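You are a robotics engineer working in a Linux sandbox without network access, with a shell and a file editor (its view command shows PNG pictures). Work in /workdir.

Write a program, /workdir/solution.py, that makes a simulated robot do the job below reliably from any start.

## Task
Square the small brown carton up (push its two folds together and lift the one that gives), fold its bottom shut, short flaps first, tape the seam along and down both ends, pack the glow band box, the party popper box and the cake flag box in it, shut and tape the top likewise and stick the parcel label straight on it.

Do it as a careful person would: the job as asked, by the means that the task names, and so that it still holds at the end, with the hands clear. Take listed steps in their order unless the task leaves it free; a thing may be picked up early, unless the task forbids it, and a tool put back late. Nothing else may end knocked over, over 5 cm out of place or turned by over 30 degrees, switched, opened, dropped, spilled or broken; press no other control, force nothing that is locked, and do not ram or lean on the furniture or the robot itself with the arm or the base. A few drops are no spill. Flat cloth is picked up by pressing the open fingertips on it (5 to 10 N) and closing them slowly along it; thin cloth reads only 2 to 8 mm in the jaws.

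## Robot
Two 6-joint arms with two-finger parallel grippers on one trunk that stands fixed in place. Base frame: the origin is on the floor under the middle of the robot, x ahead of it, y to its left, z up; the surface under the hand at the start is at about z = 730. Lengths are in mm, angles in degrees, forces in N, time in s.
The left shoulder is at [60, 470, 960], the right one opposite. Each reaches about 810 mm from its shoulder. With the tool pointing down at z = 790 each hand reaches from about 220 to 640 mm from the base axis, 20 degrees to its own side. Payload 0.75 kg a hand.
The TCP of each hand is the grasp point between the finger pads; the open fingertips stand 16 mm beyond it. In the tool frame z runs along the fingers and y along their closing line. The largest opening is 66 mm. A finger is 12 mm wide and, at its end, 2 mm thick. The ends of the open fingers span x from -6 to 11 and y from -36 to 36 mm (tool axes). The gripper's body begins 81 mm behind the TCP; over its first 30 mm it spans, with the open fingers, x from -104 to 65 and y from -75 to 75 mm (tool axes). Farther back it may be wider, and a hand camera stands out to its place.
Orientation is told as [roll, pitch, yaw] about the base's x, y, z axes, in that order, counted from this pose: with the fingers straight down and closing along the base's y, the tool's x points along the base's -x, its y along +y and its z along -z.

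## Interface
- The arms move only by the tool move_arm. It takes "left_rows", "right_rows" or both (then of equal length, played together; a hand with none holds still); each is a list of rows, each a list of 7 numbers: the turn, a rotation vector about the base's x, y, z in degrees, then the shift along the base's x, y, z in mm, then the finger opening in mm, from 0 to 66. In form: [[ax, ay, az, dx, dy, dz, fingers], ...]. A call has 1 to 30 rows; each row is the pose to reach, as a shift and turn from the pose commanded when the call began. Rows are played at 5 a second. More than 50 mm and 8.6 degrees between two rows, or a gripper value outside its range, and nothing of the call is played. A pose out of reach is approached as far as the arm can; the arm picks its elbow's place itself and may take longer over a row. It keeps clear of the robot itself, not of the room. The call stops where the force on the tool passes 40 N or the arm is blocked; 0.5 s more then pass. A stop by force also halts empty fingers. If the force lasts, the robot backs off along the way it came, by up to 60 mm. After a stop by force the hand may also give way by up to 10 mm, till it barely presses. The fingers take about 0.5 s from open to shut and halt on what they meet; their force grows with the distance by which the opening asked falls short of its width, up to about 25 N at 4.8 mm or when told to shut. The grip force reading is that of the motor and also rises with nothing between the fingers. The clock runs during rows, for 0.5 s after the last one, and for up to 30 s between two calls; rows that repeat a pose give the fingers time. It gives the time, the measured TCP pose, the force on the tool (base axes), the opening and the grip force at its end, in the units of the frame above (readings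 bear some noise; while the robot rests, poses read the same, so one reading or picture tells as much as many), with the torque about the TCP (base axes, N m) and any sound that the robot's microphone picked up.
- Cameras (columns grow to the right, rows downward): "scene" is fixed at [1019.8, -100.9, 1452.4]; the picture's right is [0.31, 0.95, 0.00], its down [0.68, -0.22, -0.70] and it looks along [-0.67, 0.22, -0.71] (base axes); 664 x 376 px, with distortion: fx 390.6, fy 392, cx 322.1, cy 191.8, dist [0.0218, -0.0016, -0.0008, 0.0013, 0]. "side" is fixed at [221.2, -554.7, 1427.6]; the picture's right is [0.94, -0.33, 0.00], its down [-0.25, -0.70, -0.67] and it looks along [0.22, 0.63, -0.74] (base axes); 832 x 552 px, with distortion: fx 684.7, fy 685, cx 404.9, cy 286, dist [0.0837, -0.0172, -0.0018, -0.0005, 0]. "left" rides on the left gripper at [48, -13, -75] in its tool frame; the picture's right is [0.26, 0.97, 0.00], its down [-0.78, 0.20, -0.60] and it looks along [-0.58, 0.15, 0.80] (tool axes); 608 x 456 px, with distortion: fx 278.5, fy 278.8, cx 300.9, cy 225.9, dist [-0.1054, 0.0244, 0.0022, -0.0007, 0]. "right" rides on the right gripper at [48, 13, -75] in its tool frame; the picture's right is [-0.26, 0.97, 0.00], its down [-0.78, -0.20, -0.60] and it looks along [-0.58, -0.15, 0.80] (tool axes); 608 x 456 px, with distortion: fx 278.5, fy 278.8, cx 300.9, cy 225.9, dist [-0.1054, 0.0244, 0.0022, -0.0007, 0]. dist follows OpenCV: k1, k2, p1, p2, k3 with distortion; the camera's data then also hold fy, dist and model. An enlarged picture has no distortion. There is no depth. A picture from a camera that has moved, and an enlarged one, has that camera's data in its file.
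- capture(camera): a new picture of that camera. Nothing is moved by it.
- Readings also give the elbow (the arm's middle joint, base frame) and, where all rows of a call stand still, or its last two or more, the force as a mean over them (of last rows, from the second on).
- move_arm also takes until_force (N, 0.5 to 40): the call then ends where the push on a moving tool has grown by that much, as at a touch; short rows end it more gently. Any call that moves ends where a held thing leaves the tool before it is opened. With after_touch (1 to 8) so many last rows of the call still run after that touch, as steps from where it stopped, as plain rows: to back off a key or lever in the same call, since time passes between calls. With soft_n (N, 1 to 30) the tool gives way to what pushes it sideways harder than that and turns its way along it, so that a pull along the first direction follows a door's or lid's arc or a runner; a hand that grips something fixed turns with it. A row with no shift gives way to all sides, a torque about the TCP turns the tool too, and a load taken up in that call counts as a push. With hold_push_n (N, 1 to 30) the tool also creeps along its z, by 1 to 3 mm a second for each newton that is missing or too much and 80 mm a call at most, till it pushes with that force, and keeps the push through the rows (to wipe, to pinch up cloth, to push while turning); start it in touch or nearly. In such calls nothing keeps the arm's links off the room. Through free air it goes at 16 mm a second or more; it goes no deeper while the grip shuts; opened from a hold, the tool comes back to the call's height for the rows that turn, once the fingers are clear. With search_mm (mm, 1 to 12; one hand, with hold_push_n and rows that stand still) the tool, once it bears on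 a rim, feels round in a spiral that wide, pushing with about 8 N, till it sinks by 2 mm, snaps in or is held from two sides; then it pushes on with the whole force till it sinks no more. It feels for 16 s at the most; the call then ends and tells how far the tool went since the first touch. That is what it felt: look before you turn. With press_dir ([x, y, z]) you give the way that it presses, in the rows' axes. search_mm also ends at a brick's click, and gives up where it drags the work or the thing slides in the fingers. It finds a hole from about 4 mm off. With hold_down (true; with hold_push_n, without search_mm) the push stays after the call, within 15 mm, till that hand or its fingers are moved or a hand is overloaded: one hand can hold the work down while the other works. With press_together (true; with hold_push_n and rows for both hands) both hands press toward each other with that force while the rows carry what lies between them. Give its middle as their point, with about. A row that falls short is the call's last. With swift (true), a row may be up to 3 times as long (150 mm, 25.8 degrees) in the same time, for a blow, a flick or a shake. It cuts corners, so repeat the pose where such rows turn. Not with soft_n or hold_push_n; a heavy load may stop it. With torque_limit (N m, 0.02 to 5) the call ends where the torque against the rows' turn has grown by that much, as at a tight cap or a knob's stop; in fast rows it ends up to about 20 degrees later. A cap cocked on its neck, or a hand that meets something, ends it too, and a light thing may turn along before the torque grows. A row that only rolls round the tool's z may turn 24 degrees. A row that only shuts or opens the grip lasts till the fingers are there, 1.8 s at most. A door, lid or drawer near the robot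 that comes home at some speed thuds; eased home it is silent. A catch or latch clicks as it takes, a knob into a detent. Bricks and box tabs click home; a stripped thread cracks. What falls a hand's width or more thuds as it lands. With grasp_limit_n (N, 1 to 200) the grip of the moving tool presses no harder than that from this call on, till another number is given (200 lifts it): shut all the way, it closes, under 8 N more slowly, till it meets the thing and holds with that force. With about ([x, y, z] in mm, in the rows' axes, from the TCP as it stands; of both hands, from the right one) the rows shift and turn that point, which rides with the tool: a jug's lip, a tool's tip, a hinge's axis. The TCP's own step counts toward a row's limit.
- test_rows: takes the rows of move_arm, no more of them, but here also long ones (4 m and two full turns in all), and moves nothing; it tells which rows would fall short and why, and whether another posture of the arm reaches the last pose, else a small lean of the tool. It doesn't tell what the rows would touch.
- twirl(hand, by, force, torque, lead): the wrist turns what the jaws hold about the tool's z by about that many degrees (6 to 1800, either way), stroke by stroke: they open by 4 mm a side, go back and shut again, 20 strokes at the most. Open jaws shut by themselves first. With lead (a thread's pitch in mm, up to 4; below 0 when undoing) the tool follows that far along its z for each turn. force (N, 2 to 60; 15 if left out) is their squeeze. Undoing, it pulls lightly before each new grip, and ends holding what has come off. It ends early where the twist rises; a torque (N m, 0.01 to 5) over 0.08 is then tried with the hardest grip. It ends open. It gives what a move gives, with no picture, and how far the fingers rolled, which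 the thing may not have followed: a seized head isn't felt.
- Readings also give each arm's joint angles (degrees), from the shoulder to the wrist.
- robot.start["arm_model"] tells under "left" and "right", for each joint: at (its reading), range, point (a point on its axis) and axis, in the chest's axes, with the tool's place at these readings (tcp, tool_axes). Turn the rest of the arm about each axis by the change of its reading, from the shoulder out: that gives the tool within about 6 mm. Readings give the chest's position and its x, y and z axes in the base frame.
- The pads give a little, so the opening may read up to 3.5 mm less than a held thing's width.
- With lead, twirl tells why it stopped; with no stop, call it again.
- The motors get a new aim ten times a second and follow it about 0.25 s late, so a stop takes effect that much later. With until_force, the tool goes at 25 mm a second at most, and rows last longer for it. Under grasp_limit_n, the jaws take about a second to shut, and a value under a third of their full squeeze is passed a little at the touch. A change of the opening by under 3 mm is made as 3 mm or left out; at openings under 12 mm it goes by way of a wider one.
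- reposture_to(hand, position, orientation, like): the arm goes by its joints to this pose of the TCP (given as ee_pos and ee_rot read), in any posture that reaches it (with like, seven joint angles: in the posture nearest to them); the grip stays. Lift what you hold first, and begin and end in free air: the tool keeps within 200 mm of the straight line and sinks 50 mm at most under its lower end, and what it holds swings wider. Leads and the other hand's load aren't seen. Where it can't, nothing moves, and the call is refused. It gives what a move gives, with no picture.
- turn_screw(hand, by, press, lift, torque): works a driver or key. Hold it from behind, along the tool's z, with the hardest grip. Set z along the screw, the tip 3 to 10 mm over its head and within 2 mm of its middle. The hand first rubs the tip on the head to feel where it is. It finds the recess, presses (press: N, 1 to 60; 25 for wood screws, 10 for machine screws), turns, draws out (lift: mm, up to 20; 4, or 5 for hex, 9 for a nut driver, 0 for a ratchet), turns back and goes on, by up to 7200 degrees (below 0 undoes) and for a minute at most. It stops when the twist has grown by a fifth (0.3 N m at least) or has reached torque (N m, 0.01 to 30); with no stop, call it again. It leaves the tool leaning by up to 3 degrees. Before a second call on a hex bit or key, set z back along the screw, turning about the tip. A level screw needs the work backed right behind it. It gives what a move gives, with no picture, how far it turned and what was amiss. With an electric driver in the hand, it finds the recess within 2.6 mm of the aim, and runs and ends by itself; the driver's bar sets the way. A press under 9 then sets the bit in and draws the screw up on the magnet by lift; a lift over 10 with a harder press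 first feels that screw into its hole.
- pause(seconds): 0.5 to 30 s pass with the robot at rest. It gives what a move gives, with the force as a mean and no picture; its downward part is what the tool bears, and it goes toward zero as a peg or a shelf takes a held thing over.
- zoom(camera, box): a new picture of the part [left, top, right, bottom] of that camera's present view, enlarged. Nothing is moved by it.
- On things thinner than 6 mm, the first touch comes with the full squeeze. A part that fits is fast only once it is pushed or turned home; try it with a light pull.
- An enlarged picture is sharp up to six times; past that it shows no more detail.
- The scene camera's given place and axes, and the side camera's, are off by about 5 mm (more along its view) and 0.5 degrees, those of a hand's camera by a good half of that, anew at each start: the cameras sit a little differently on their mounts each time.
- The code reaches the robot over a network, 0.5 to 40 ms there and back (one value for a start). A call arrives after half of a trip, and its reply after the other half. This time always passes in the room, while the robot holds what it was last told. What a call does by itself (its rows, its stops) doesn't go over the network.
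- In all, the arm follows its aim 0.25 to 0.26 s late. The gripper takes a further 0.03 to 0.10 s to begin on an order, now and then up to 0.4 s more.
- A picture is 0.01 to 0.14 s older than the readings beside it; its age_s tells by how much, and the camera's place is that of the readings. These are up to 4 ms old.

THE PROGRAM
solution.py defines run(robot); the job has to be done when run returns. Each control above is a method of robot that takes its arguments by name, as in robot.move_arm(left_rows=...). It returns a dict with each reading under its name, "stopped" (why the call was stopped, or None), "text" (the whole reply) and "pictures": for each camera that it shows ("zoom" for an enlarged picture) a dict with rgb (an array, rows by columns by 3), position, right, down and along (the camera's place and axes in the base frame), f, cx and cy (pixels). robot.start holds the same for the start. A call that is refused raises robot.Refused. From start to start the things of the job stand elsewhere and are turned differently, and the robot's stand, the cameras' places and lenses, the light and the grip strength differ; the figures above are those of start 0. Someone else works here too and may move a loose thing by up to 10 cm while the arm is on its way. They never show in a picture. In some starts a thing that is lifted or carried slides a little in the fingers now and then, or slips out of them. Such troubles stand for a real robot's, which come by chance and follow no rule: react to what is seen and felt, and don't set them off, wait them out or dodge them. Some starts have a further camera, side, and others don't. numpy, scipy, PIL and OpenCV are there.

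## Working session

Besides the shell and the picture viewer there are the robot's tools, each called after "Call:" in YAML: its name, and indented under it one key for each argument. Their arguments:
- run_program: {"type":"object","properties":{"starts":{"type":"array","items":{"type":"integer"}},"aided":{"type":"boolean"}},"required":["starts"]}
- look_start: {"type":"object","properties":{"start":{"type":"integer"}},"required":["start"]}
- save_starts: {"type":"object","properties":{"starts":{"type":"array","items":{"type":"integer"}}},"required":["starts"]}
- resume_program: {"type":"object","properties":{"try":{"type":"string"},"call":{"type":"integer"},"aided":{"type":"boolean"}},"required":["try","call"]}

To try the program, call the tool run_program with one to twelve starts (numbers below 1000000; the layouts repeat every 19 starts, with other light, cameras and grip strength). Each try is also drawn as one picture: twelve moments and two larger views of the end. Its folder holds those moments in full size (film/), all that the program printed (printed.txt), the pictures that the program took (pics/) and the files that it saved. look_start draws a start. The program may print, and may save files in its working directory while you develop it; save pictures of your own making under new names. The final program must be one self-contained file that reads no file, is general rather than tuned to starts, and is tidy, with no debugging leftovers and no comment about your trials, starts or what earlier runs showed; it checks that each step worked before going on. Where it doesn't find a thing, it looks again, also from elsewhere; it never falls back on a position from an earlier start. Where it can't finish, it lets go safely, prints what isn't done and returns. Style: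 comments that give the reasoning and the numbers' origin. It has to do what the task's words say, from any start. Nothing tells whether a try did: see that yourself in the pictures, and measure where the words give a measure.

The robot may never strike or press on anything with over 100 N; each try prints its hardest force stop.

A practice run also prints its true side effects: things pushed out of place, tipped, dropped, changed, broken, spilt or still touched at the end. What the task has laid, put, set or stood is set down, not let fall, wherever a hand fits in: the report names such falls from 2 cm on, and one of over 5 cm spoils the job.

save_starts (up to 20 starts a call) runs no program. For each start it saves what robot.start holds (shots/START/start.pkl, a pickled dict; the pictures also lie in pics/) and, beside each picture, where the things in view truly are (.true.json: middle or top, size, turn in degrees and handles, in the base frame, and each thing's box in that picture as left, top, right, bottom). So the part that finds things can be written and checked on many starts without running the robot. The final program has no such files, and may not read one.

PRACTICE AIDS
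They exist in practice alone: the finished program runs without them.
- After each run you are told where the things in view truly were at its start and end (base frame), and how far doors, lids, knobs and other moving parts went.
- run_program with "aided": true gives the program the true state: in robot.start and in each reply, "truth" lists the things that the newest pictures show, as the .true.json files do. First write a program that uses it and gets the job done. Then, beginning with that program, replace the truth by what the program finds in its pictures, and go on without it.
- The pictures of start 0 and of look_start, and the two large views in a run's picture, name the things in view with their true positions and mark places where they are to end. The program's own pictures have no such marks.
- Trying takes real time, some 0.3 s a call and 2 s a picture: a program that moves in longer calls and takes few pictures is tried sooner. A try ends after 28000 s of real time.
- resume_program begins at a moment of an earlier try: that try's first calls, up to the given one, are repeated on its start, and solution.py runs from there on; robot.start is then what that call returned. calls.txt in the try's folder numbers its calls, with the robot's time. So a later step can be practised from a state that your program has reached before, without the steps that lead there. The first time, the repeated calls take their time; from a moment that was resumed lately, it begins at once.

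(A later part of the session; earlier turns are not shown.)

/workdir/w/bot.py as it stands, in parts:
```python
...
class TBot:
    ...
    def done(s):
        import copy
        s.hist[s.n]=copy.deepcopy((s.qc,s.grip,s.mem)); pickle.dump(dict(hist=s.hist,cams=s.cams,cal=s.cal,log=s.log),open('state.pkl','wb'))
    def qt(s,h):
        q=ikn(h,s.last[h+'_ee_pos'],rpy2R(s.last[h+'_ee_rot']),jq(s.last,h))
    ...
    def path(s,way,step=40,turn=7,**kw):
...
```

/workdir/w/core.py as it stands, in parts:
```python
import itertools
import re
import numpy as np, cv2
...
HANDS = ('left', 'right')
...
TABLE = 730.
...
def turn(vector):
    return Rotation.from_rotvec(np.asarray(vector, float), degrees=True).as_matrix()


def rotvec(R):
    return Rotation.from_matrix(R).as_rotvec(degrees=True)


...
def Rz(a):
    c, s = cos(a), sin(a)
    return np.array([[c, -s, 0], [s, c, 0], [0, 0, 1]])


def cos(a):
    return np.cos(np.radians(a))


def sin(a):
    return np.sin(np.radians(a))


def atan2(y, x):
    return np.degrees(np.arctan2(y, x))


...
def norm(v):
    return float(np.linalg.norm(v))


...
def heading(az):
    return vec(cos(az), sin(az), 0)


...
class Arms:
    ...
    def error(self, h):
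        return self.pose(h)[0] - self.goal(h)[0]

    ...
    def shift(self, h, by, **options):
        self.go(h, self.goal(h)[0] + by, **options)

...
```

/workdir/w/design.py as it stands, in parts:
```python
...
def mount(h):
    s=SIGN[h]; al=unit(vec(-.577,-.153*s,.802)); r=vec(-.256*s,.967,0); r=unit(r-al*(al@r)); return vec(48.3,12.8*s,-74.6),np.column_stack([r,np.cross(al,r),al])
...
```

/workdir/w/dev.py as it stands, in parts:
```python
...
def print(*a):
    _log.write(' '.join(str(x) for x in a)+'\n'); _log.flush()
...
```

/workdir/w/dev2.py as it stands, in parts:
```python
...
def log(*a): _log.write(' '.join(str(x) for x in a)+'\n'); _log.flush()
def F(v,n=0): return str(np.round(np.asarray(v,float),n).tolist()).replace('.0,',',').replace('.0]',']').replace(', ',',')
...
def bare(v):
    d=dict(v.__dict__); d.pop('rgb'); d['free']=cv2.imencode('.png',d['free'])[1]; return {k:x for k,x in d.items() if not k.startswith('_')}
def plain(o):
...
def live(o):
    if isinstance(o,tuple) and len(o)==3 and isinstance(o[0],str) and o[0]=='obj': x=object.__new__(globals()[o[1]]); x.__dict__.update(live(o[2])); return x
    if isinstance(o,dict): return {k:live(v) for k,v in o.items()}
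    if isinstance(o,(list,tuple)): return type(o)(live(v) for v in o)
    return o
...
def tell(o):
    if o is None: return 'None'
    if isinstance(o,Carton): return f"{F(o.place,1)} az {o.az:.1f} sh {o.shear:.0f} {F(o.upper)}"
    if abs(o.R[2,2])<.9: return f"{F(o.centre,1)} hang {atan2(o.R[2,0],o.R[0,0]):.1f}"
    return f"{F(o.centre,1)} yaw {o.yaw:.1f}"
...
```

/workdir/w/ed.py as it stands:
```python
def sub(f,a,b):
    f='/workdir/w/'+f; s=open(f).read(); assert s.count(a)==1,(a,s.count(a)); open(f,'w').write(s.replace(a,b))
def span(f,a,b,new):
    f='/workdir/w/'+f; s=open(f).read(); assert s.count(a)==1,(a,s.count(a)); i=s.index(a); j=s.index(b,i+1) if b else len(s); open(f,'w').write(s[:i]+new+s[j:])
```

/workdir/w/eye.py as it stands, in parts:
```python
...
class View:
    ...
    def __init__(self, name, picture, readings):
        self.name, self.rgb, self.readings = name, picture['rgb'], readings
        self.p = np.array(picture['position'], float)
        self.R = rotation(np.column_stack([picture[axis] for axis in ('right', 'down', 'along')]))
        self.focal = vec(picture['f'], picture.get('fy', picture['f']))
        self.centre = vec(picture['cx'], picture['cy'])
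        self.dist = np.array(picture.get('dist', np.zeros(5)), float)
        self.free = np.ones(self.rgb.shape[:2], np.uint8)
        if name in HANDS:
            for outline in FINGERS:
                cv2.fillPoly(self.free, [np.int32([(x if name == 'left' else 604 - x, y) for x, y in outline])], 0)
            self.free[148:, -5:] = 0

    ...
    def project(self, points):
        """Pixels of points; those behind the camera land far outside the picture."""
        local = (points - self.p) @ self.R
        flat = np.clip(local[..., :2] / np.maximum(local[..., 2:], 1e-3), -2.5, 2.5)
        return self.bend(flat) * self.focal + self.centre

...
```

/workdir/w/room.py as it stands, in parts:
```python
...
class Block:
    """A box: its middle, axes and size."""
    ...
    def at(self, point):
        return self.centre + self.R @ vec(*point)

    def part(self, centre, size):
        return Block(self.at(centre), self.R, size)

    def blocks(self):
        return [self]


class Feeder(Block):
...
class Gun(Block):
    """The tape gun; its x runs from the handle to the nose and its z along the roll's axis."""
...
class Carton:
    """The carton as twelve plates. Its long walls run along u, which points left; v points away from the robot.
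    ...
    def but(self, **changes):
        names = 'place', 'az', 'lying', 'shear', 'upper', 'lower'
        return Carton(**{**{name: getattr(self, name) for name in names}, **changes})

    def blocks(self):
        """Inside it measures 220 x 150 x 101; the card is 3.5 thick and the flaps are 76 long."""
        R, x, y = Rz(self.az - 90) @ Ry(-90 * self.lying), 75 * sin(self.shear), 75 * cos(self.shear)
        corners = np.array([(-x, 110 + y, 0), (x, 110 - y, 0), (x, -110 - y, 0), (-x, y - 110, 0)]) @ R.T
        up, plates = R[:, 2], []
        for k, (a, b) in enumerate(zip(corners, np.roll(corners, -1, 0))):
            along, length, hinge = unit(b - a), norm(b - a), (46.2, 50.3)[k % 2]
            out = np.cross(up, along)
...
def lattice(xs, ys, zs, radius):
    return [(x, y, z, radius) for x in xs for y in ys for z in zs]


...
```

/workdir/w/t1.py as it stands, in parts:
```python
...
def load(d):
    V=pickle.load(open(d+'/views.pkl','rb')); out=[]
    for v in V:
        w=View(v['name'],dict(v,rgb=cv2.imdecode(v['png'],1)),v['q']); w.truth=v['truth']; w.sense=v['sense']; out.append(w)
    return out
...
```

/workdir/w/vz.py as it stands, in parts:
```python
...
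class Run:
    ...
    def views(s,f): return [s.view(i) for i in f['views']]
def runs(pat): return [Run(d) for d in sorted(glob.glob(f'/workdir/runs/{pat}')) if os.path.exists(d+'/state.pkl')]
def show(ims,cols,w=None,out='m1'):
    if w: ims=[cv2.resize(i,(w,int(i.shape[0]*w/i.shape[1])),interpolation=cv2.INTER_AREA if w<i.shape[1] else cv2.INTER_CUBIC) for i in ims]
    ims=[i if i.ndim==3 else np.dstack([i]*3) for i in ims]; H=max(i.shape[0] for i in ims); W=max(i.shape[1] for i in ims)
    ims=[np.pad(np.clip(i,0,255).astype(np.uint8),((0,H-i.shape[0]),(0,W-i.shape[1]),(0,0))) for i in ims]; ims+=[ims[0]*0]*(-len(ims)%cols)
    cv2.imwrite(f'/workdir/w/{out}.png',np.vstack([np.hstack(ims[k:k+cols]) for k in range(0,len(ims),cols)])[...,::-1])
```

View /workdir/w/m1.png

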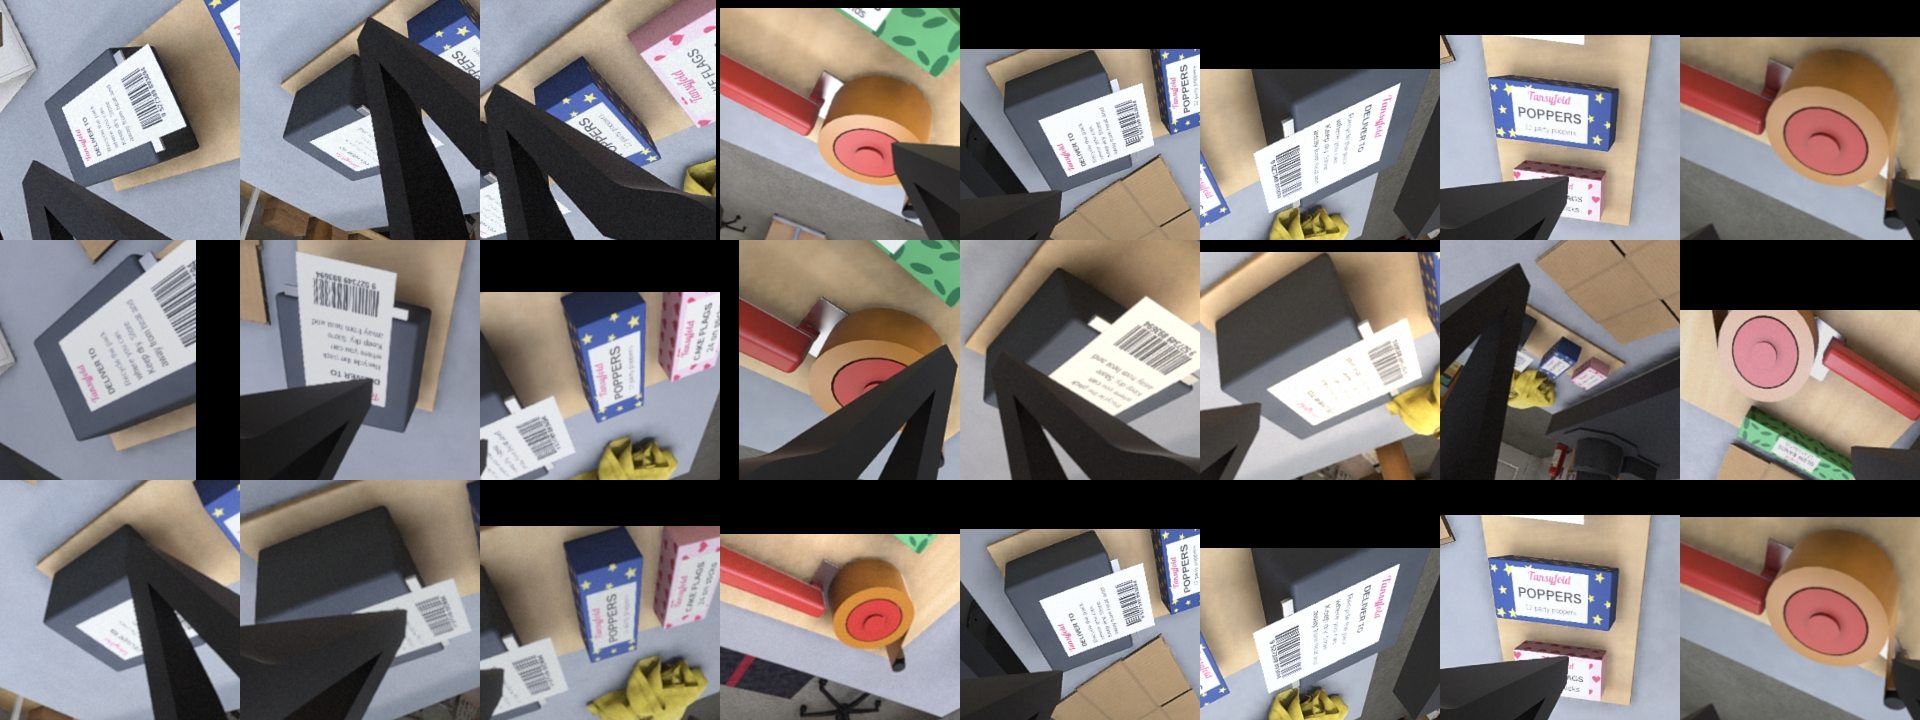

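```bash
cd /workdir/w; cat > find.py <<'E'


# ---------------------------------------------------------------- finding things

# Hue (degrees) and least saturation of each paint, in a picture balanced so that the table is grey.
PAINTS = {'card': (18, 50, .25), 'green': (85, 170, .22), 'blue': (195, 250, .22), 'pink': (315, 378, .16), 'red': (340, 376, .3)}


def sample(image, pixels):
    """An image's values at pixels, and zero outside of it."""
    flat = np.float32(pixels).reshape(-1, 2)
    rows = np.pad(flat, ((0, -len(flat) % 512), (0, 0))).reshape(-1, 512, 2)
    values = cv2.remap(image, rows, None, cv2.INTER_LINEAR) if len(flat) else image[:0]
    return values.reshape(-1, *image.shape[2:])[:len(flat)].reshape(pixels.shape[:-1] + image.shape[2:])


def cached(function):
    def look_up(view, *key):
        if (function, key) not in view.maps:
            view.maps[function, key] = function(view, *key)
        return view.maps[function, key]
    return look_up


@cached
def balanced(view):
    """The picture in parts of the table's colour, which takes out exposure and colour cast."""
    rgb = cv2.GaussianBlur(np.float32(view.rgb), (0, 0), .7)
    pixels = view.project(np.array(lattice(range(220, 590, 12), range(-540, 720, 12), [TABLE], 0), float)[:, :3])
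    seen = sample(rgb, pixels)[sample(view.free, pixels) > 0]
    grey = seen[(seen.min(1) > 70) & (seen[:, 0] < 1.08 * seen[:, 2]) & (seen[:, 0] > .7 * seen[:, 2])]
    return rgb / np.float32(np.median(grey, 0) if len(grey) > 20 else (175, 180, 200))


@cached
def painted(view, paint):
    """Where the picture has that paint."""
    hue, saturation, value = cv2.split(cv2.cvtColor(balanced(view), cv2.COLOR_RGB2HSV))
    if paint in PAINTS:
        low, high, least = PAINTS[paint]
        mask = ((hue - low) % 360 < high - low) & (saturation > least) & (value > .12)
    else:
        low, high = {'black': (0, .55), 'table': (.6, 1.2), 'white': (1.1, 9)}[paint]
        mask = (value > low) & (value < high) & (saturation < (.12 if paint == 'table' else .25))
    return np.float32(mask) * view.free


@cached
def edges(view, paints, blur):
    """Thin ridges along the edges near these paints, as cosine and sine of twice their normal's direction."""
    if blur:
        wide = cv2.GaussianBlur(edges(view, paints, 0), (0, 0), blur) * np.hypot(1, blur / .8)
        return np.float32(wide / np.maximum(1, np.linalg.norm(wide, axis=2, keepdims=True)))
    image = np.log(balanced(view) + .15)
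    gx, gy = cv2.Sobel(image, -1, 1, 0, scale=1 / 8), cv2.Sobel(image, -1, 0, 1, scale=1 / 8)
    power = (gx * gx + gy * gy).sum(2)
    near = cv2.dilate(np.max([painted(view, paint) for paint in paints], 0), np.ones((5, 5)))
    weight = near * cv2.erode(view.free, np.ones((5, 5))) / (cv2.dilate(power, np.ones((3, 3))) + .035 ** 2)
    return np.float32(np.dstack([(gx * gx - gy * gy).sum(2), 2 * (gx * gy).sum(2)]) * weight[..., None])


def block_marks(block):
    """Marks along a block's edges: place, tangent and the normals of the two faces that meet there."""
    marks = []
    for i, j, k in ((0, 1, 2), (1, 2, 0), (2, 0, 1)):
        count = int(block.half[i] / 4)
        along = np.linspace(-1, 1, 2 * count + 1)[1::2, None] * block.half[i] * block.R[:, i]
        for a, b in itertools.product((block.R[:, j], -block.R[:, j]), (block.R[:, k], -block.R[:, k])):
            marks.append(np.c_[block.centre + a * block.half[j] + b * block.half[k] + along, np.tile(np.r_[block.R[:, i], a, b], (count, 1))])
    return np.vstack(marks).reshape(-1, 4, 3)


def ring_marks(gun, centre, radius, z):
    return np.array([[gun.at(centre + radius * heading(a) + z * Z), *(gun.R @ d for d in (heading(a + 90), heading(a), np.sign(z) * Z))]
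                     for a in np.arange(0, 360, 360 / radius)])


def outline(thing):
    """A thing's marks, and the blocks that can hide them."""
    if not isinstance(thing, Gun):
        return np.vstack([block_marks(block) for block in thing.blocks()]), thing.blocks()
    handle = thing.part((-87.5, -16, 0), (131, 21, 30))
    rings = [ring_marks(thing, Gun.ROLL, radius, z) for radius, z in ((54, 24), (54, -24), (37, 25))]
    roll = [Block(thing.at(Gun.ROLL), thing.R @ Rz(a), (103, 28, 47)) for a in range(0, 180, 30)]
    return np.vstack([block_marks(handle)] * 2 + rings), [handle] + roll


def in_sight(view, marks, blocks):
    """Those of the marks that face the camera with nothing in between."""
    rays = view.p - marks[:, 0]
    facing = np.einsum('nkj,nj->nk', marks[:, 2:], rays).max(1) > 0
    marks, rays = marks[facing], rays[facing]
    R, centre, half = (np.array([getattr(b, name) for b in blocks]) for name in ('R', 'centre', 'half'))
    start, step = (marks[:, 0] - centre[:, None]) @ R, rays @ R + 1e-9
    reach = np.abs(np.maximum(half - .1, .05)[:, None] / step)
    enter, leave = (-start / step - reach).max(2), (-start / step + reach).min(2)
    return marks[~((enter < leave) & (leave > 0) & (enter < 1)).any(0)]


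def agreement(view, paints, blur, points, tangents):
    """For points (..., n, 3) with tangents (n, 3): how well the picture has an edge there, from -1 to 1."""
    middle = points.reshape(-1, *tangents.shape).mean(0)
    along = view.project(middle + tangents) - view.project(middle)
    twice = 2 * atan2(along[:, 1], along[:, 0])
    found = sample(edges(view, paints, blur), view.project(points))
    return -found[..., 0] * cos(twice) - found[..., 1] * sin(twice)


def support(views, paints, marks, blocks, blur=1.):
    """The agreement of all marks that the pictures can show."""
    found = []
    for view in views:
        shown = in_sight(view, marks, blocks)
        shown = shown[sample(view.free, view.project(shown[:, 0])) > 0]
        found.append(agreement(view, paints, blur, shown[:, 0], shown[:, 1]) if len(shown) else [])
    return np.concatenate(found)


def slide(views, paints, thing, reach, swing, axes=np.eye(3), others=(), keep=None):
    """Shift a thing in the plane of the first two axes and turn it about the third till its edges fit best:
    first all over the given range on blurred edges, then ever nearer on sharper ones."""
    grain = np.median([norm(view.p - thing.centre) / view.focal[0] for view in views])
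    for blur in (4., 2., 1., 1.):
        marks, blocks = outline(thing)
        radius = np.sqrt(((marks[:, 0] - thing.centre) ** 2).sum(1).mean())
        step = min(blur * grain, reach / 3)
        shifts = np.arange(-(reach // step), reach // step + 1) * step
        shifts = np.array([a * axes[:, 0] + b * axes[:, 1] for a in shifts for b in shifts])
        twist = min(np.degrees(step / radius), swing / 2)
        angles = np.arange(-(swing // twist), swing // twist + 1) * twist
        score = np.zeros((len(angles), len(shifts)))
        for view in views:
            shown = in_sight(view, marks, blocks + list(others))[::2 if blur > 2 else 1]
            for row, angle in zip(score, angles):
                R = turn(axes[:, 2] * angle)
                points = thing.centre + (shown[:, 0] - thing.centre) @ R.T + shifts[:, None]
                row += agreement(view, paints, blur, points, shown[:, 1] @ R.T).sum(1) if len(shown) else 0
        i, j = np.unravel_index(score.argmax(), score.shape)
        thing, reach, swing = thing.moved(shifts[j], turn(axes[:, 2] * angles[i])), 1.2 * step, 1.2 * twist
    return thing


def fit_carton(views, guess):
    """The carton's place, shear and flaps as the pictures show them, or None."""
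    def scan(carton, values, change, part):
        def merit(value):
            blocks = change(carton, value).blocks()
            return (support(views, ('card',), np.vstack([block_marks(b) for b in blocks[part]]), blocks, 1.5) - .25).sum()
        return change(carton, max(values, key=merit))

    def sheared(carton, shear):
        return carton.but(shear=shear)

    carton = slide(views, ('card',), guess, 45, 12)
    for span, step in ((24, 4), (4, 2)):
        if guess.shear > 15 and not guess.lower:
            carton = scan(carton, carton.shear + np.arange(-span, span + 1, step) / 2, sheared, slice(None))
        for k in range(4 * (not guess.lying)):
            carton = scan(carton, carton.upper[k] + np.arange(-span, span + 1, step),
                          lambda c, angle: c.but(upper=np.where(np.arange(4) == k, angle, c.upper)), slice(3 * k + 1, 3 * k + 2))
        carton = slide(views, ('card',), carton, span / 2, span / 6)
    carton.support = support(views, ('card',), *outline(carton)).mean()
    return carton
E
python3 - <<'E'
import sys; sys.path.insert(0,'/workdir/w')
from ed import sub
sub('eye.py',"        self.free = np.ones(self.rgb.shape[:2], np.uint8)\n","        self.free, self.maps = np.ones(self.rgb.shape[:2], np.uint8), {}\n")
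sub('room.py','''    def blocks(self):
        return [self]

''','''    def moved(self, shift, R):
        thing = copy.copy(self)
        thing.centre, thing.R = self.centre + shift, R @ self.R
        return thing

    def blocks(self):
        return [self]

''')
sub('room.py','''        return Carton(**{**{name: getattr(self, name) for name in names}, **changes})
''','''        return Carton(**{**{name: getattr(self, name) for name in names}, **changes})

    @property
    def centre(self):
        return self.c

    def moved(self, shift, R):
        return self.but(place=self.place + shift[:2], az=self.az + rotvec(R)[2])
''')
sub('core.py','import itertools\n','import copy\nimport itertools\n')
sub('dev2.py',"d.pop('rgb');","d.pop('rgb'); d.pop('maps');")
E
cat >> vz.py <<'E'
def draw(v,thing,col=(0,255,0),im=None,k=2):
    im=cv2.resize(v.rgb,None,fx=k,fy=k,interpolation=cv2.INTER_CUBIC) if im is None else im
    if thing is not None:
        for p in v.project(in_sight(v,*outline(thing))[:,0]): cv2.circle(im,np.int32(np.round((p+.5)*k-.5)),1,col,-1)
    return im
def crop(im,v,c,r,k=2):
    x,y=np.int32(v.project(c)*k); x=np.clip(x,0,im.shape[1]); y=np.clip(y,0,im.shape[0]); return np.pad(im,((r,r),(r,r),(0,0)))[y:y+2*r,x:x+2*r]
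E
cat > t6.py <<'E'
exec(open('/workdir/w/vz.py').read())
ims=[]
for r in runs(sys.argv[1]):
    for f in r.fits:
        if f['kind']=='fit_carton' and f['true'] is not None:
            V=r.views(f); t=time.time(); c=fit_carton(V,f['guess']); T=f['true']
            print(r.name[4:],f['step'],tell(T),'|',*([F(c.place-T.place,1),f'{c.az-T.az:.1f} {c.shear-T.shear:.0f}',F(c.upper-T.upper),f'{c.support:.2f}'] if c else ['None']),f'{time.time()-t:.1f}s')
            if c: ims+=[crop(draw(v,c),v,c.c,240) for v in V[-2:]]
show(ims[:16],4)
E
python3 t6.py '079*'
```

```text
start19 1 [388.1,10] az 69.0 sh 2 [0,0,0,0] | [1.4,-3.3] -0.5 0 [0,0,0,0] 0.57 0.4s
start19 1 [375.2,39.5] az 84.0 sh 2 [0,0,0,0] | [2.7,-2.2] -0.3 0 [0,0,0,0] 0.58 0.4s
start19 1 [372.9,4.9] az 85.0 sh 80 [0,0,0,0] | [0.7,-7.8] -0.9 5 [0,0,0,0] 0.42 0.5s
start19 2 [333.8,1.9] az 82.0 sh 89 [-0,0,-0,0] | [2.3,-1.5] -0.9 0 [2,0,0,-4] 0.48 0.7s
start19 3 [332.5,5.1] az 82.0 sh 88 [69,0,67,0] | [4,-2.9] 0.2 -1 [-1,0,-1,-4] 0.50 0.7s
start19 4 [355.5,1] az 82.0 sh 87 [89,0,86,58] | [2.6,-1.6] -0.0 0 [-1,0,-2,0] 0.53 0.6s
start19 4 [352.9,3.7] az 84.0 sh 88 [90,90,90,90] | [1.4,-2.5] -0.8 -0 [-14,-4,16,-4] 0.60 0.6s
start24 1 [336.4,11.6] az 105.0 sh 2 [0,0,0,0] | [-9.5,1.5] -0.7 0 [0,0,0,0] 0.54 0.3s
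start24 1 [388.1,31] az 69.0 sh 2 [0,0,0,0] | [-8.9,0.4] 0.2 0 [0,0,0,0] 0.58 0.4s
start24 1 [371.7,2.3] az 69.0 sh 83 [0,0,0,0] | [-9.8,-2.6] -0.4 4 [0,0,0,0] 0.48 0.5s
start24 2 [339.8,-0] az 80.0 sh 91 [-0,0,-0,1] | [-8.4,0.1] -0.2 0 [2,0,2,-1] 0.48 0.7s
start24 3 [339.2,0.7] az 80.0 sh 88 [69,0,68,1] | [-7.8,0.7] -0.1 0 [-1,0,0,-2] 0.48 0.6s
start24 4 [376.9,-5.7] az 80.0 sh 87 [89,0,86,55] | [-7.5,1] 0.4 0 [-1,2,0,1] 0.49 0.6s
start24 4 [376.2,-2.1] az 81.0 sh 88 [90,90,90,90] | [-7.3,1.7] 0.6 2 [-12,-0,18,-2] 0.58 0.6s
start26 1 [380,30] az 90.0 sh 2 [0,0,0,0] | [-4.3,2.8] 0.4 0 [0,0,0,0] 0.53 0.4s
start26 1 [346.4,35.1] az 88.0 sh 2 [0,0,0,0] | [-4.3,2.5] 0.6 0 [0,0,0,0] 0.56 0.4s
start26 1 [343.4,-22.7] az 87.0 sh 82 [0,0,0,0] | [-3.1,-1.6] 0.6 5 [0,0,0,0] 0.49 0.5s
start26 2 [334.7,-0.9] az 82.0 sh 88 [0,0,0,0] | [-1.9,1] 0.6 -0 [4,2,0,-2] 0.45 0.7s
start26 3 [334.5,-1.9] az 82.0 sh 88 [67,0,64,0] | [-2.8,0.9] 0.9 -1 [-1,2,0,-2] 0.49 0.6s
start26 4 [357.5,-5] az 82.0 sh 87 [89,0,87,62] | [-2.8,4.3] -0.1 1 [1,0,-1,0] 0.48 0.6s
start26 4 [354.7,-5.5] az 83.0 sh 88 [90,90,90,90] | [-3.5,4.5] 0.2 -0 [-14,-2,16,-2] 0.60 0.6s
start29 1 [331.4,-14.3] az 78.0 sh 2 [0,0,0,0] | [2.9,-1.6] 0.2 0 [0,0,0,0] 0.55 0.4s
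start29 1 [389.1,4.3] az 104.0 sh 2 [0,0,0,0] | [3.1,-0.6] -0.4 0 [0,0,0,0] 0.51 0.4s
start29 1 [396.9,7.3] az 107.0 sh 2 [0,0,0,0] | [2.9,-1.2] -0.5 0 [0,0,0,0] 0.52 0.4s
start29 1 [399.2,8.7] az 108.0 sh 2 [0,0,0,0] | [2.2,-1.9] -1.1 0 [0,0,0,0] 0.51 0.4s
start29 1 [408.7,-27.9] az 107.0 sh 83 [0,0,0,0] | [3.1,-2.6] -1.0 0 [0,0,0,0] 0.45 0.4s
start29 2 [329.9,2.7] az 83.0 sh 88 [-0,0,0,0] | [4.2,-2.6] -1.2 0 [0,0,0,-2] 0.47 0.7s
start29 3 [330.6,2.7] az 82.0 sh 88 [67,0,64,0] | [4.1,-1.2] -0.4 0 [1,0,2,-2] 0.45 0.6s
start29 4 [358.6,-1] az 82.0 sh 88 [88,0,86,54] | [3,-3.4] -0.4 -0 [-0,-2,0,2] 0.45 0.6s
start29 4 [357.7,-1.9] az 82.0 sh 88 [90,90,90,90] | [2.1,-3.1] 0.2 -0 [-14,-2,20,-2] 0.58 0.6s
```

View /workdir/w/m1.png

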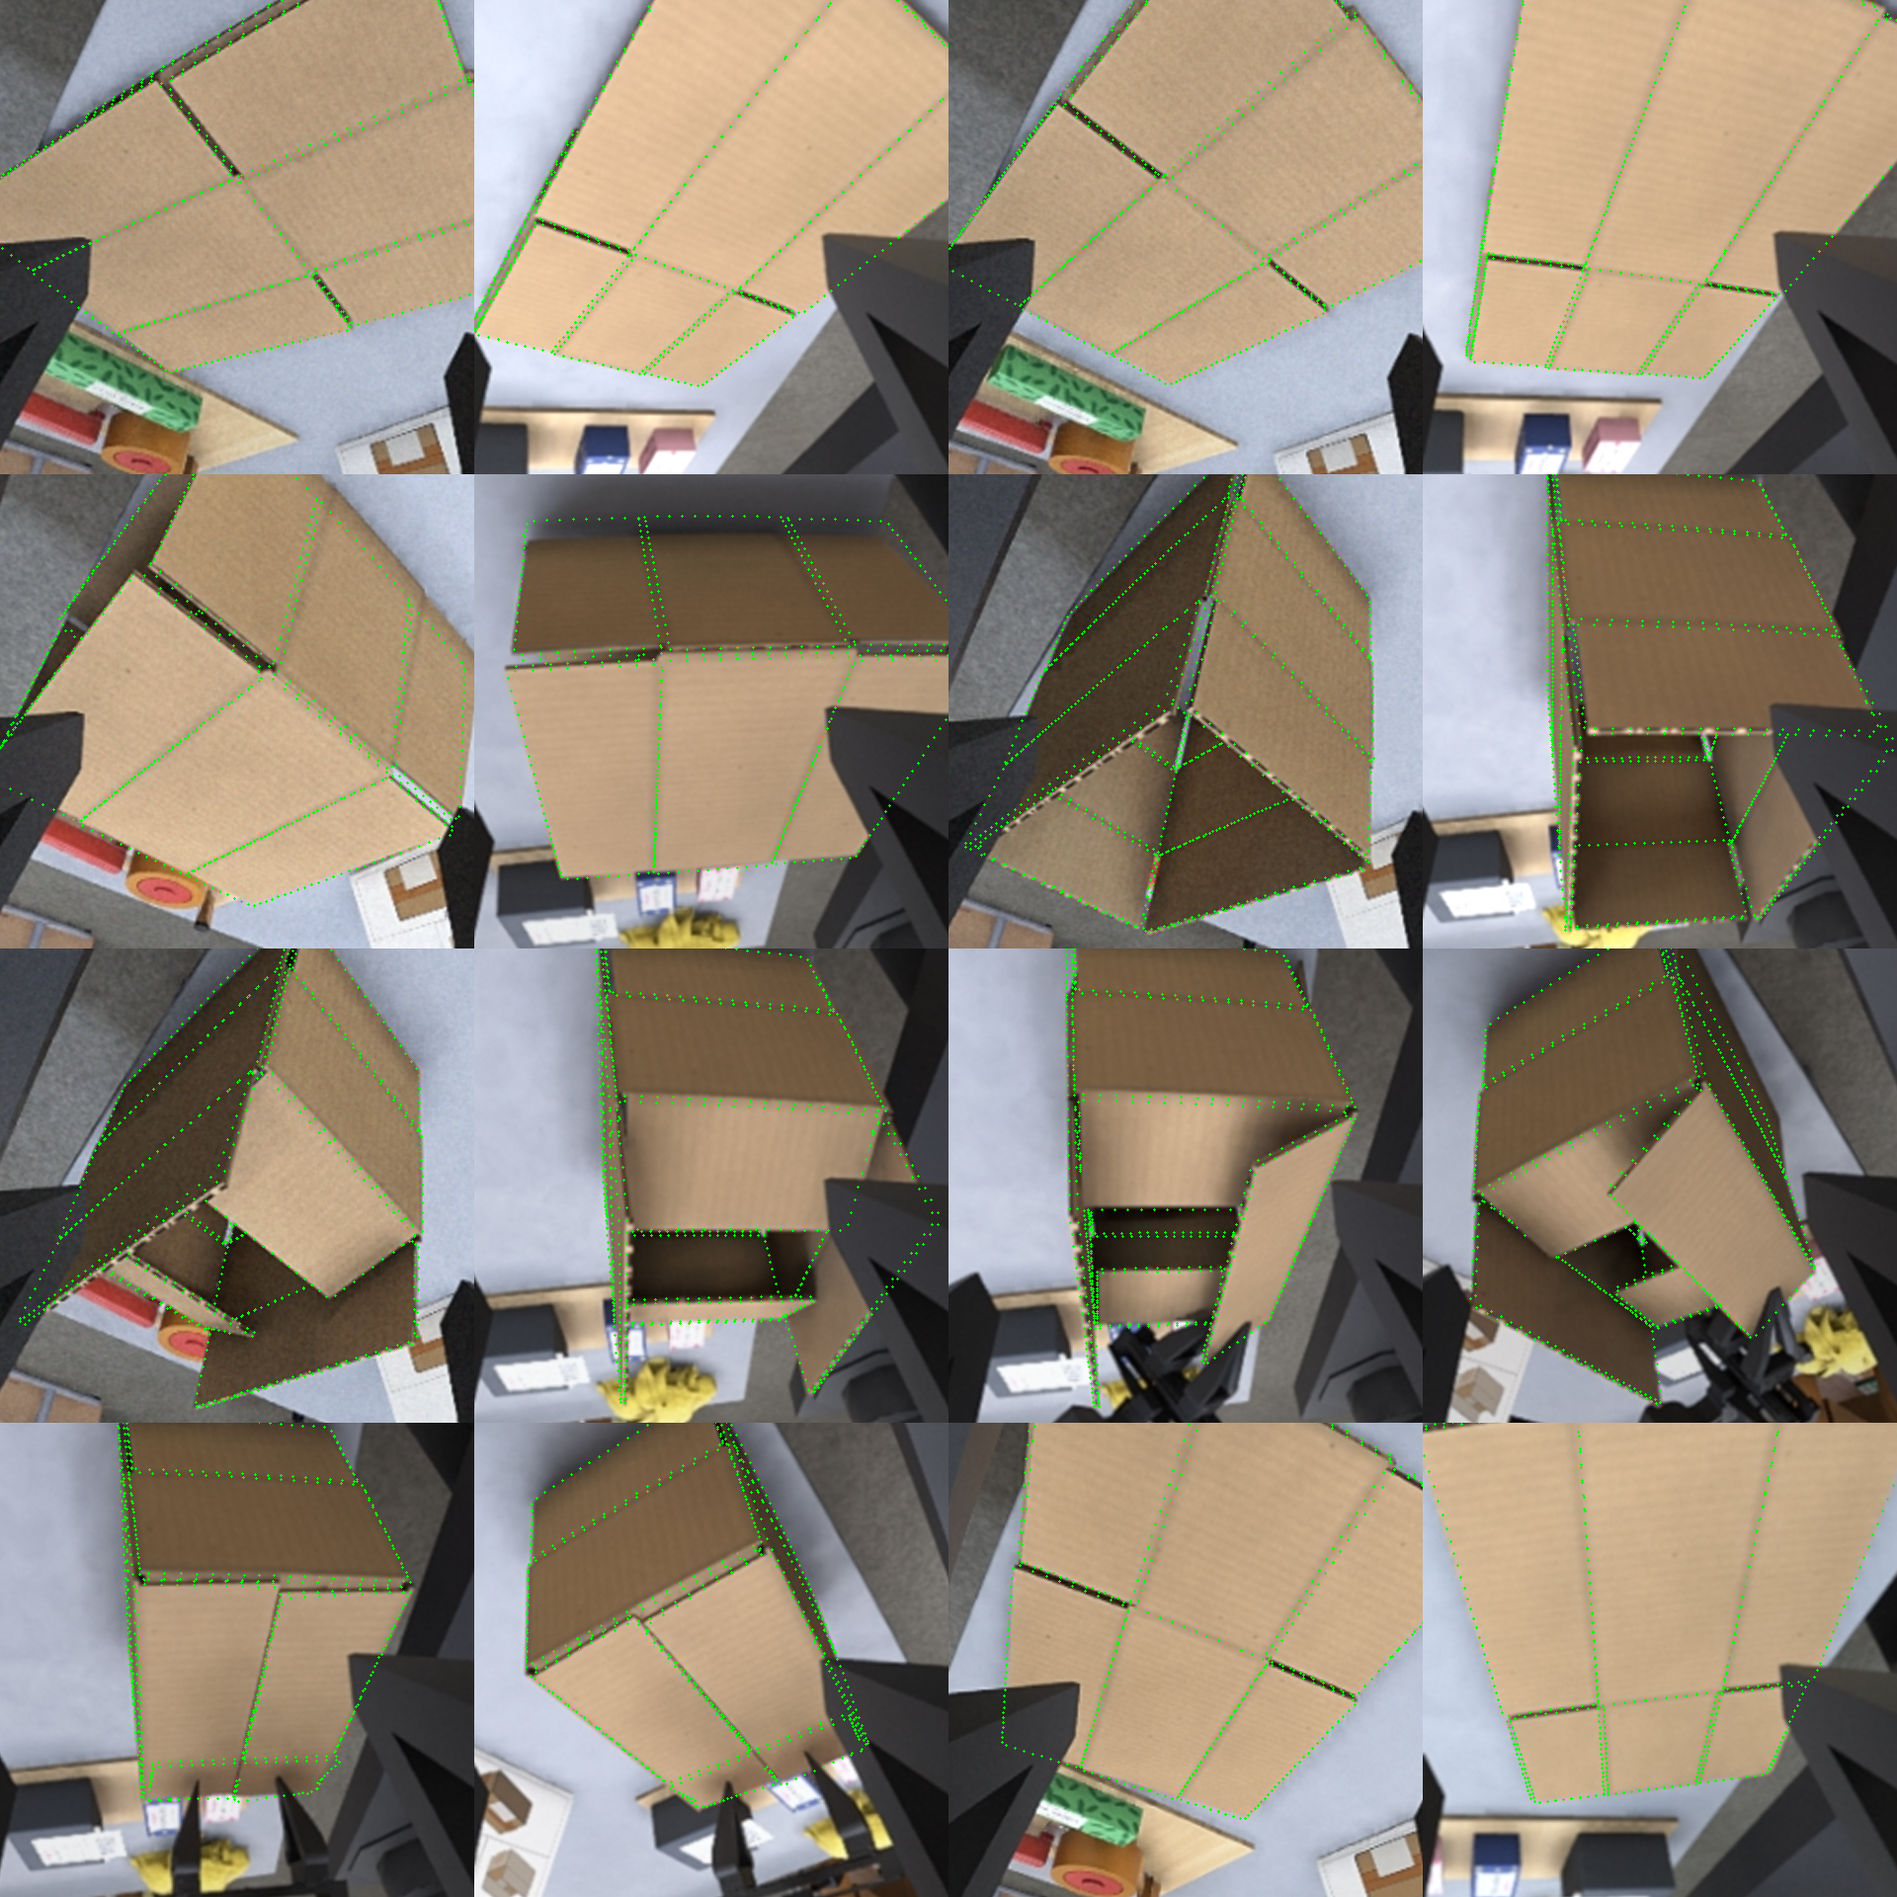

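```bash
cd /workdir; python3 - <<'E'
import pickle
for s in range(19):
    d=pickle.load(open(f'shots/{s}/start.pkl','rb')); print(s,d['chest position'],d['chest axes'],d['arm_model']['left']['joints'][0]['point'] if 'joints' in d['arm_model']['left'] else '')
E
ls runs/079_start24; head -c 1500 runs/079_start24/printed.txt; cd w; python3 - <<'E'
exec(open('/workdir/w/vz.py').read())
for r in runs('079*')+runs('078*'):
    st=r.D['states'][1][2] if 1 in r.D['states'] else None
    if st:
        rig=live(st['rig']); print(r.name,*[F(rig.error[h],2) for h in HANDS],*[F(rig.mount[h][0],1) for h in HANDS])
E
```

```text
0 [-0.1, 0.0, 959.9] [[1.0, -0.0004, 0.0], [0.0004, 1.0, 0.0], [0.0, 0.0, 1.0]] 
1 [0.0, 0.1, 959.9] [[1.0, -0.0004, 0.0], [0.0004, 1.0, 0.0], [0.0, 0.0, 1.0]] 
2 [0.1, -0.1, 959.9] [[1.0, -0.0004, 0.0], [0.0004, 1.0, 0.0], [0.0, 0.0, 1.0]] 
3 [0.1, 0.0, 960.2] [[1.0, -0.0004, 0.0], [0.0004, 1.0, 0.0], [0.0, 0.0, 1.0]] 
4 [-0.0, 0.3, 959.8] [[1.0, -0.0004, 0.0], [0.0004, 1.0, 0.0], [0.0, 0.0, 1.0]] 
5 [0.0, -0.2, 959.9] [[1.0, 0.0, 0.0], [0.0, 1.0, 0.0], [0.0, 0.0, 1.0]] 
6 [0.0, -0.2, 960.1] [[1.0, 0.0, 0.0], [0.0, 1.0, 0.0], [0.0, 0.0, 1.0]] 
7 [0.0, 0.2, 959.9] [[1.0, -0.0004, 0.0], [0.0004, 1.0, 0.0], [0.0, 0.0, 1.0]] 
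8 [0.1, 0.0, 959.8] [[1.0, 0.0, 0.0], [0.0, 1.0, 0.0], [0.0, 0.0, 1.0]] 
9 [-0.2, 0.1, 960.0] [[1.0, -0.0004, 0.0], [0.0004, 1.0, 0.0], [0.0, 0.0, 1.0]] 
10 [-0.1, 0.2, 960.1] [[1.0, -0.0004, 0.0], [0.0004, 1.0, 0.0], [0.0, 0.0, 1.0]] 
11 [-0.1, 0.2, 960.0] [[1.0, -0.0004, 0.0], [0.0004, 1.0, 0.0], [0.0, 0.0, 1.0]] 
12 [0.1, 0.0, 960.0] [[1.0, -0.0004, 0.0], [0.0004, 1.0, 0.0], [0.0, 0.0, 1.0]] 
13 [-0.0, -0.1, 959.8] [[1.0, -0.0004, 0.0], [0.0004, 1.0, 0.0], [0.0, 0.0, 1.0]] 
14 [-0.0, -0.0, 959.9] [[1.0, 0.0, 0.0], [0.0, 1.0, 0.0], [0.0, 0.0, 1.0]] 
15 [-0.1, -0.0, 960.1] [[1.0, -0.0004, 0.0], [0.0004, 1.0, 0.0], [0.0, 0.0, 1.0]] 
16 [-0.1, 0.1, 960.0] [[1.0, 0.0, 0.0], [0.0, 1.0, 0.0], [0.0, 0.0, 1.0]] 
17 [-0.2, 0.0, 959.7] [[1.0, -0.0004, 0.0], [0.0004, 1.0, 0.0], [0.0, 0.0, 1.0]] 
18 [0.0, -0.0, 960.0] [[1.0, -0.0004, 0.0], [0.0004, 1.0, 0.0], [0.0, 0.0, 1.0]] 
calls.txt
film
film.png
keys.pkl
log.txt
pics
printed.txt
solution.py
state.pkl
trace.txt
079_start19 [-0.28,-0.18,-0.05,1.81,-1.43,-0.16,-3.22,4.29,2.52,0.09,0.2,-0.03] [0.48,0.2,-0.33,-2.67,0.81,-1.89,-2.5,3.08,-1.06,-0.15,-0.55,-0.06] [48.8,-12.5,-74.4] [47.6,12.9,-74.4]
079_start24 [-0.55,-0.26,-0.08,2.32,2.38,-4.45,-1.78,-0.68,0.86,0.13,-0.13,0.06] [0.06,0.18,-0.17,0.06,2.47,-1.56,-0.3,-1.58,-0.61,0.12,-0.18,-0] [48.5,-12.7,-74.5] [47.8,12.7,-74.8]
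079_start26 [-1.12,0.09,0.04,2.67,1.91,1.99,0.34,0.74,1.78,-0.15,-0.44,-0.03] [-0.32,-0.43,0.54,2.73,-0.66,1.91,2.61,0.31,2.29,-0.27,0.23,0.02] [48.7,-12.6,-74.6] [47.4,12.9,-74]
079_start29 [1.69,0.49,-0.25,-4.36,-1.63,-1.49,1.47,-0.56,0.57,-0.28,-0.02,0.02] [0.45,0.4,-0.28,-2.73,0.23,-0.57,-2.68,-1.61,1.24,0.08,0.18,0] [48.8,-12.7,-74.8] [47.5,12.9,-74.2]
078_start19 [-0.25,-0.21,-0.01,1.82,-1.44,-0.12,-3.35,4.42,2.85,0.08,0.18,-0.04] [0.49,0.21,-0.34,-2.67,0.84,-1.88,-2.33,2.69,-1.42,-0.19,-0.57,-0.05] [48.9,-12.8,-74.3] [47.7,13.2,-74.1]
078_start22 [0.02,-0.17,-0.3,-1.26,2.04,0.51,-2.23,0.53,3.21,0.18,-0,-0] [-0.17,-0.32,-0.28,1.64,0.3,-1.9,0.48,-0.61,-1.87,0.07,-0.24,-0.01] [48.8,-12.7,-74.6] [47.5,12.6,-74.3]
078_start24 [-0.58,-0.27,-0.07,2.33,2.35,-4.43,-1.85,-0.6,1.1,0.09,-0.07,0.06] [0.04,0.15,-0.14,0.06,2.43,-1.58,-0.64,-1.51,-0.29,0.14,-0.15,-0] [48.7,-12.7,-74.6] [48,12.6,-74.6]
078_start26 [-1.11,0.12,0.02,2.67,1.92,1.99,0.45,0.73,1.77,-0.15,-0.46,-0.03] [-0.35,-0.44,0.55,2.72,-0.65,1.91,2.67,0.46,2.19,-0.27,0.22,0.02] [48.7,-12.6,-74.6] [47.4,12.9,-74]
078_start29 [1.71,0.51,-0.27,-4.35,-1.62,-1.54,1.28,-0.35,0.9,-0.2,-0.09,0.02] [0.46,0.38,-0.23,-2.73,0.23,-0.51,-2.65,-1.78,1.77,0.1,0.18,0.01] [48.9,-12.8,-75] [47.7,12.8,-74.6]
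```

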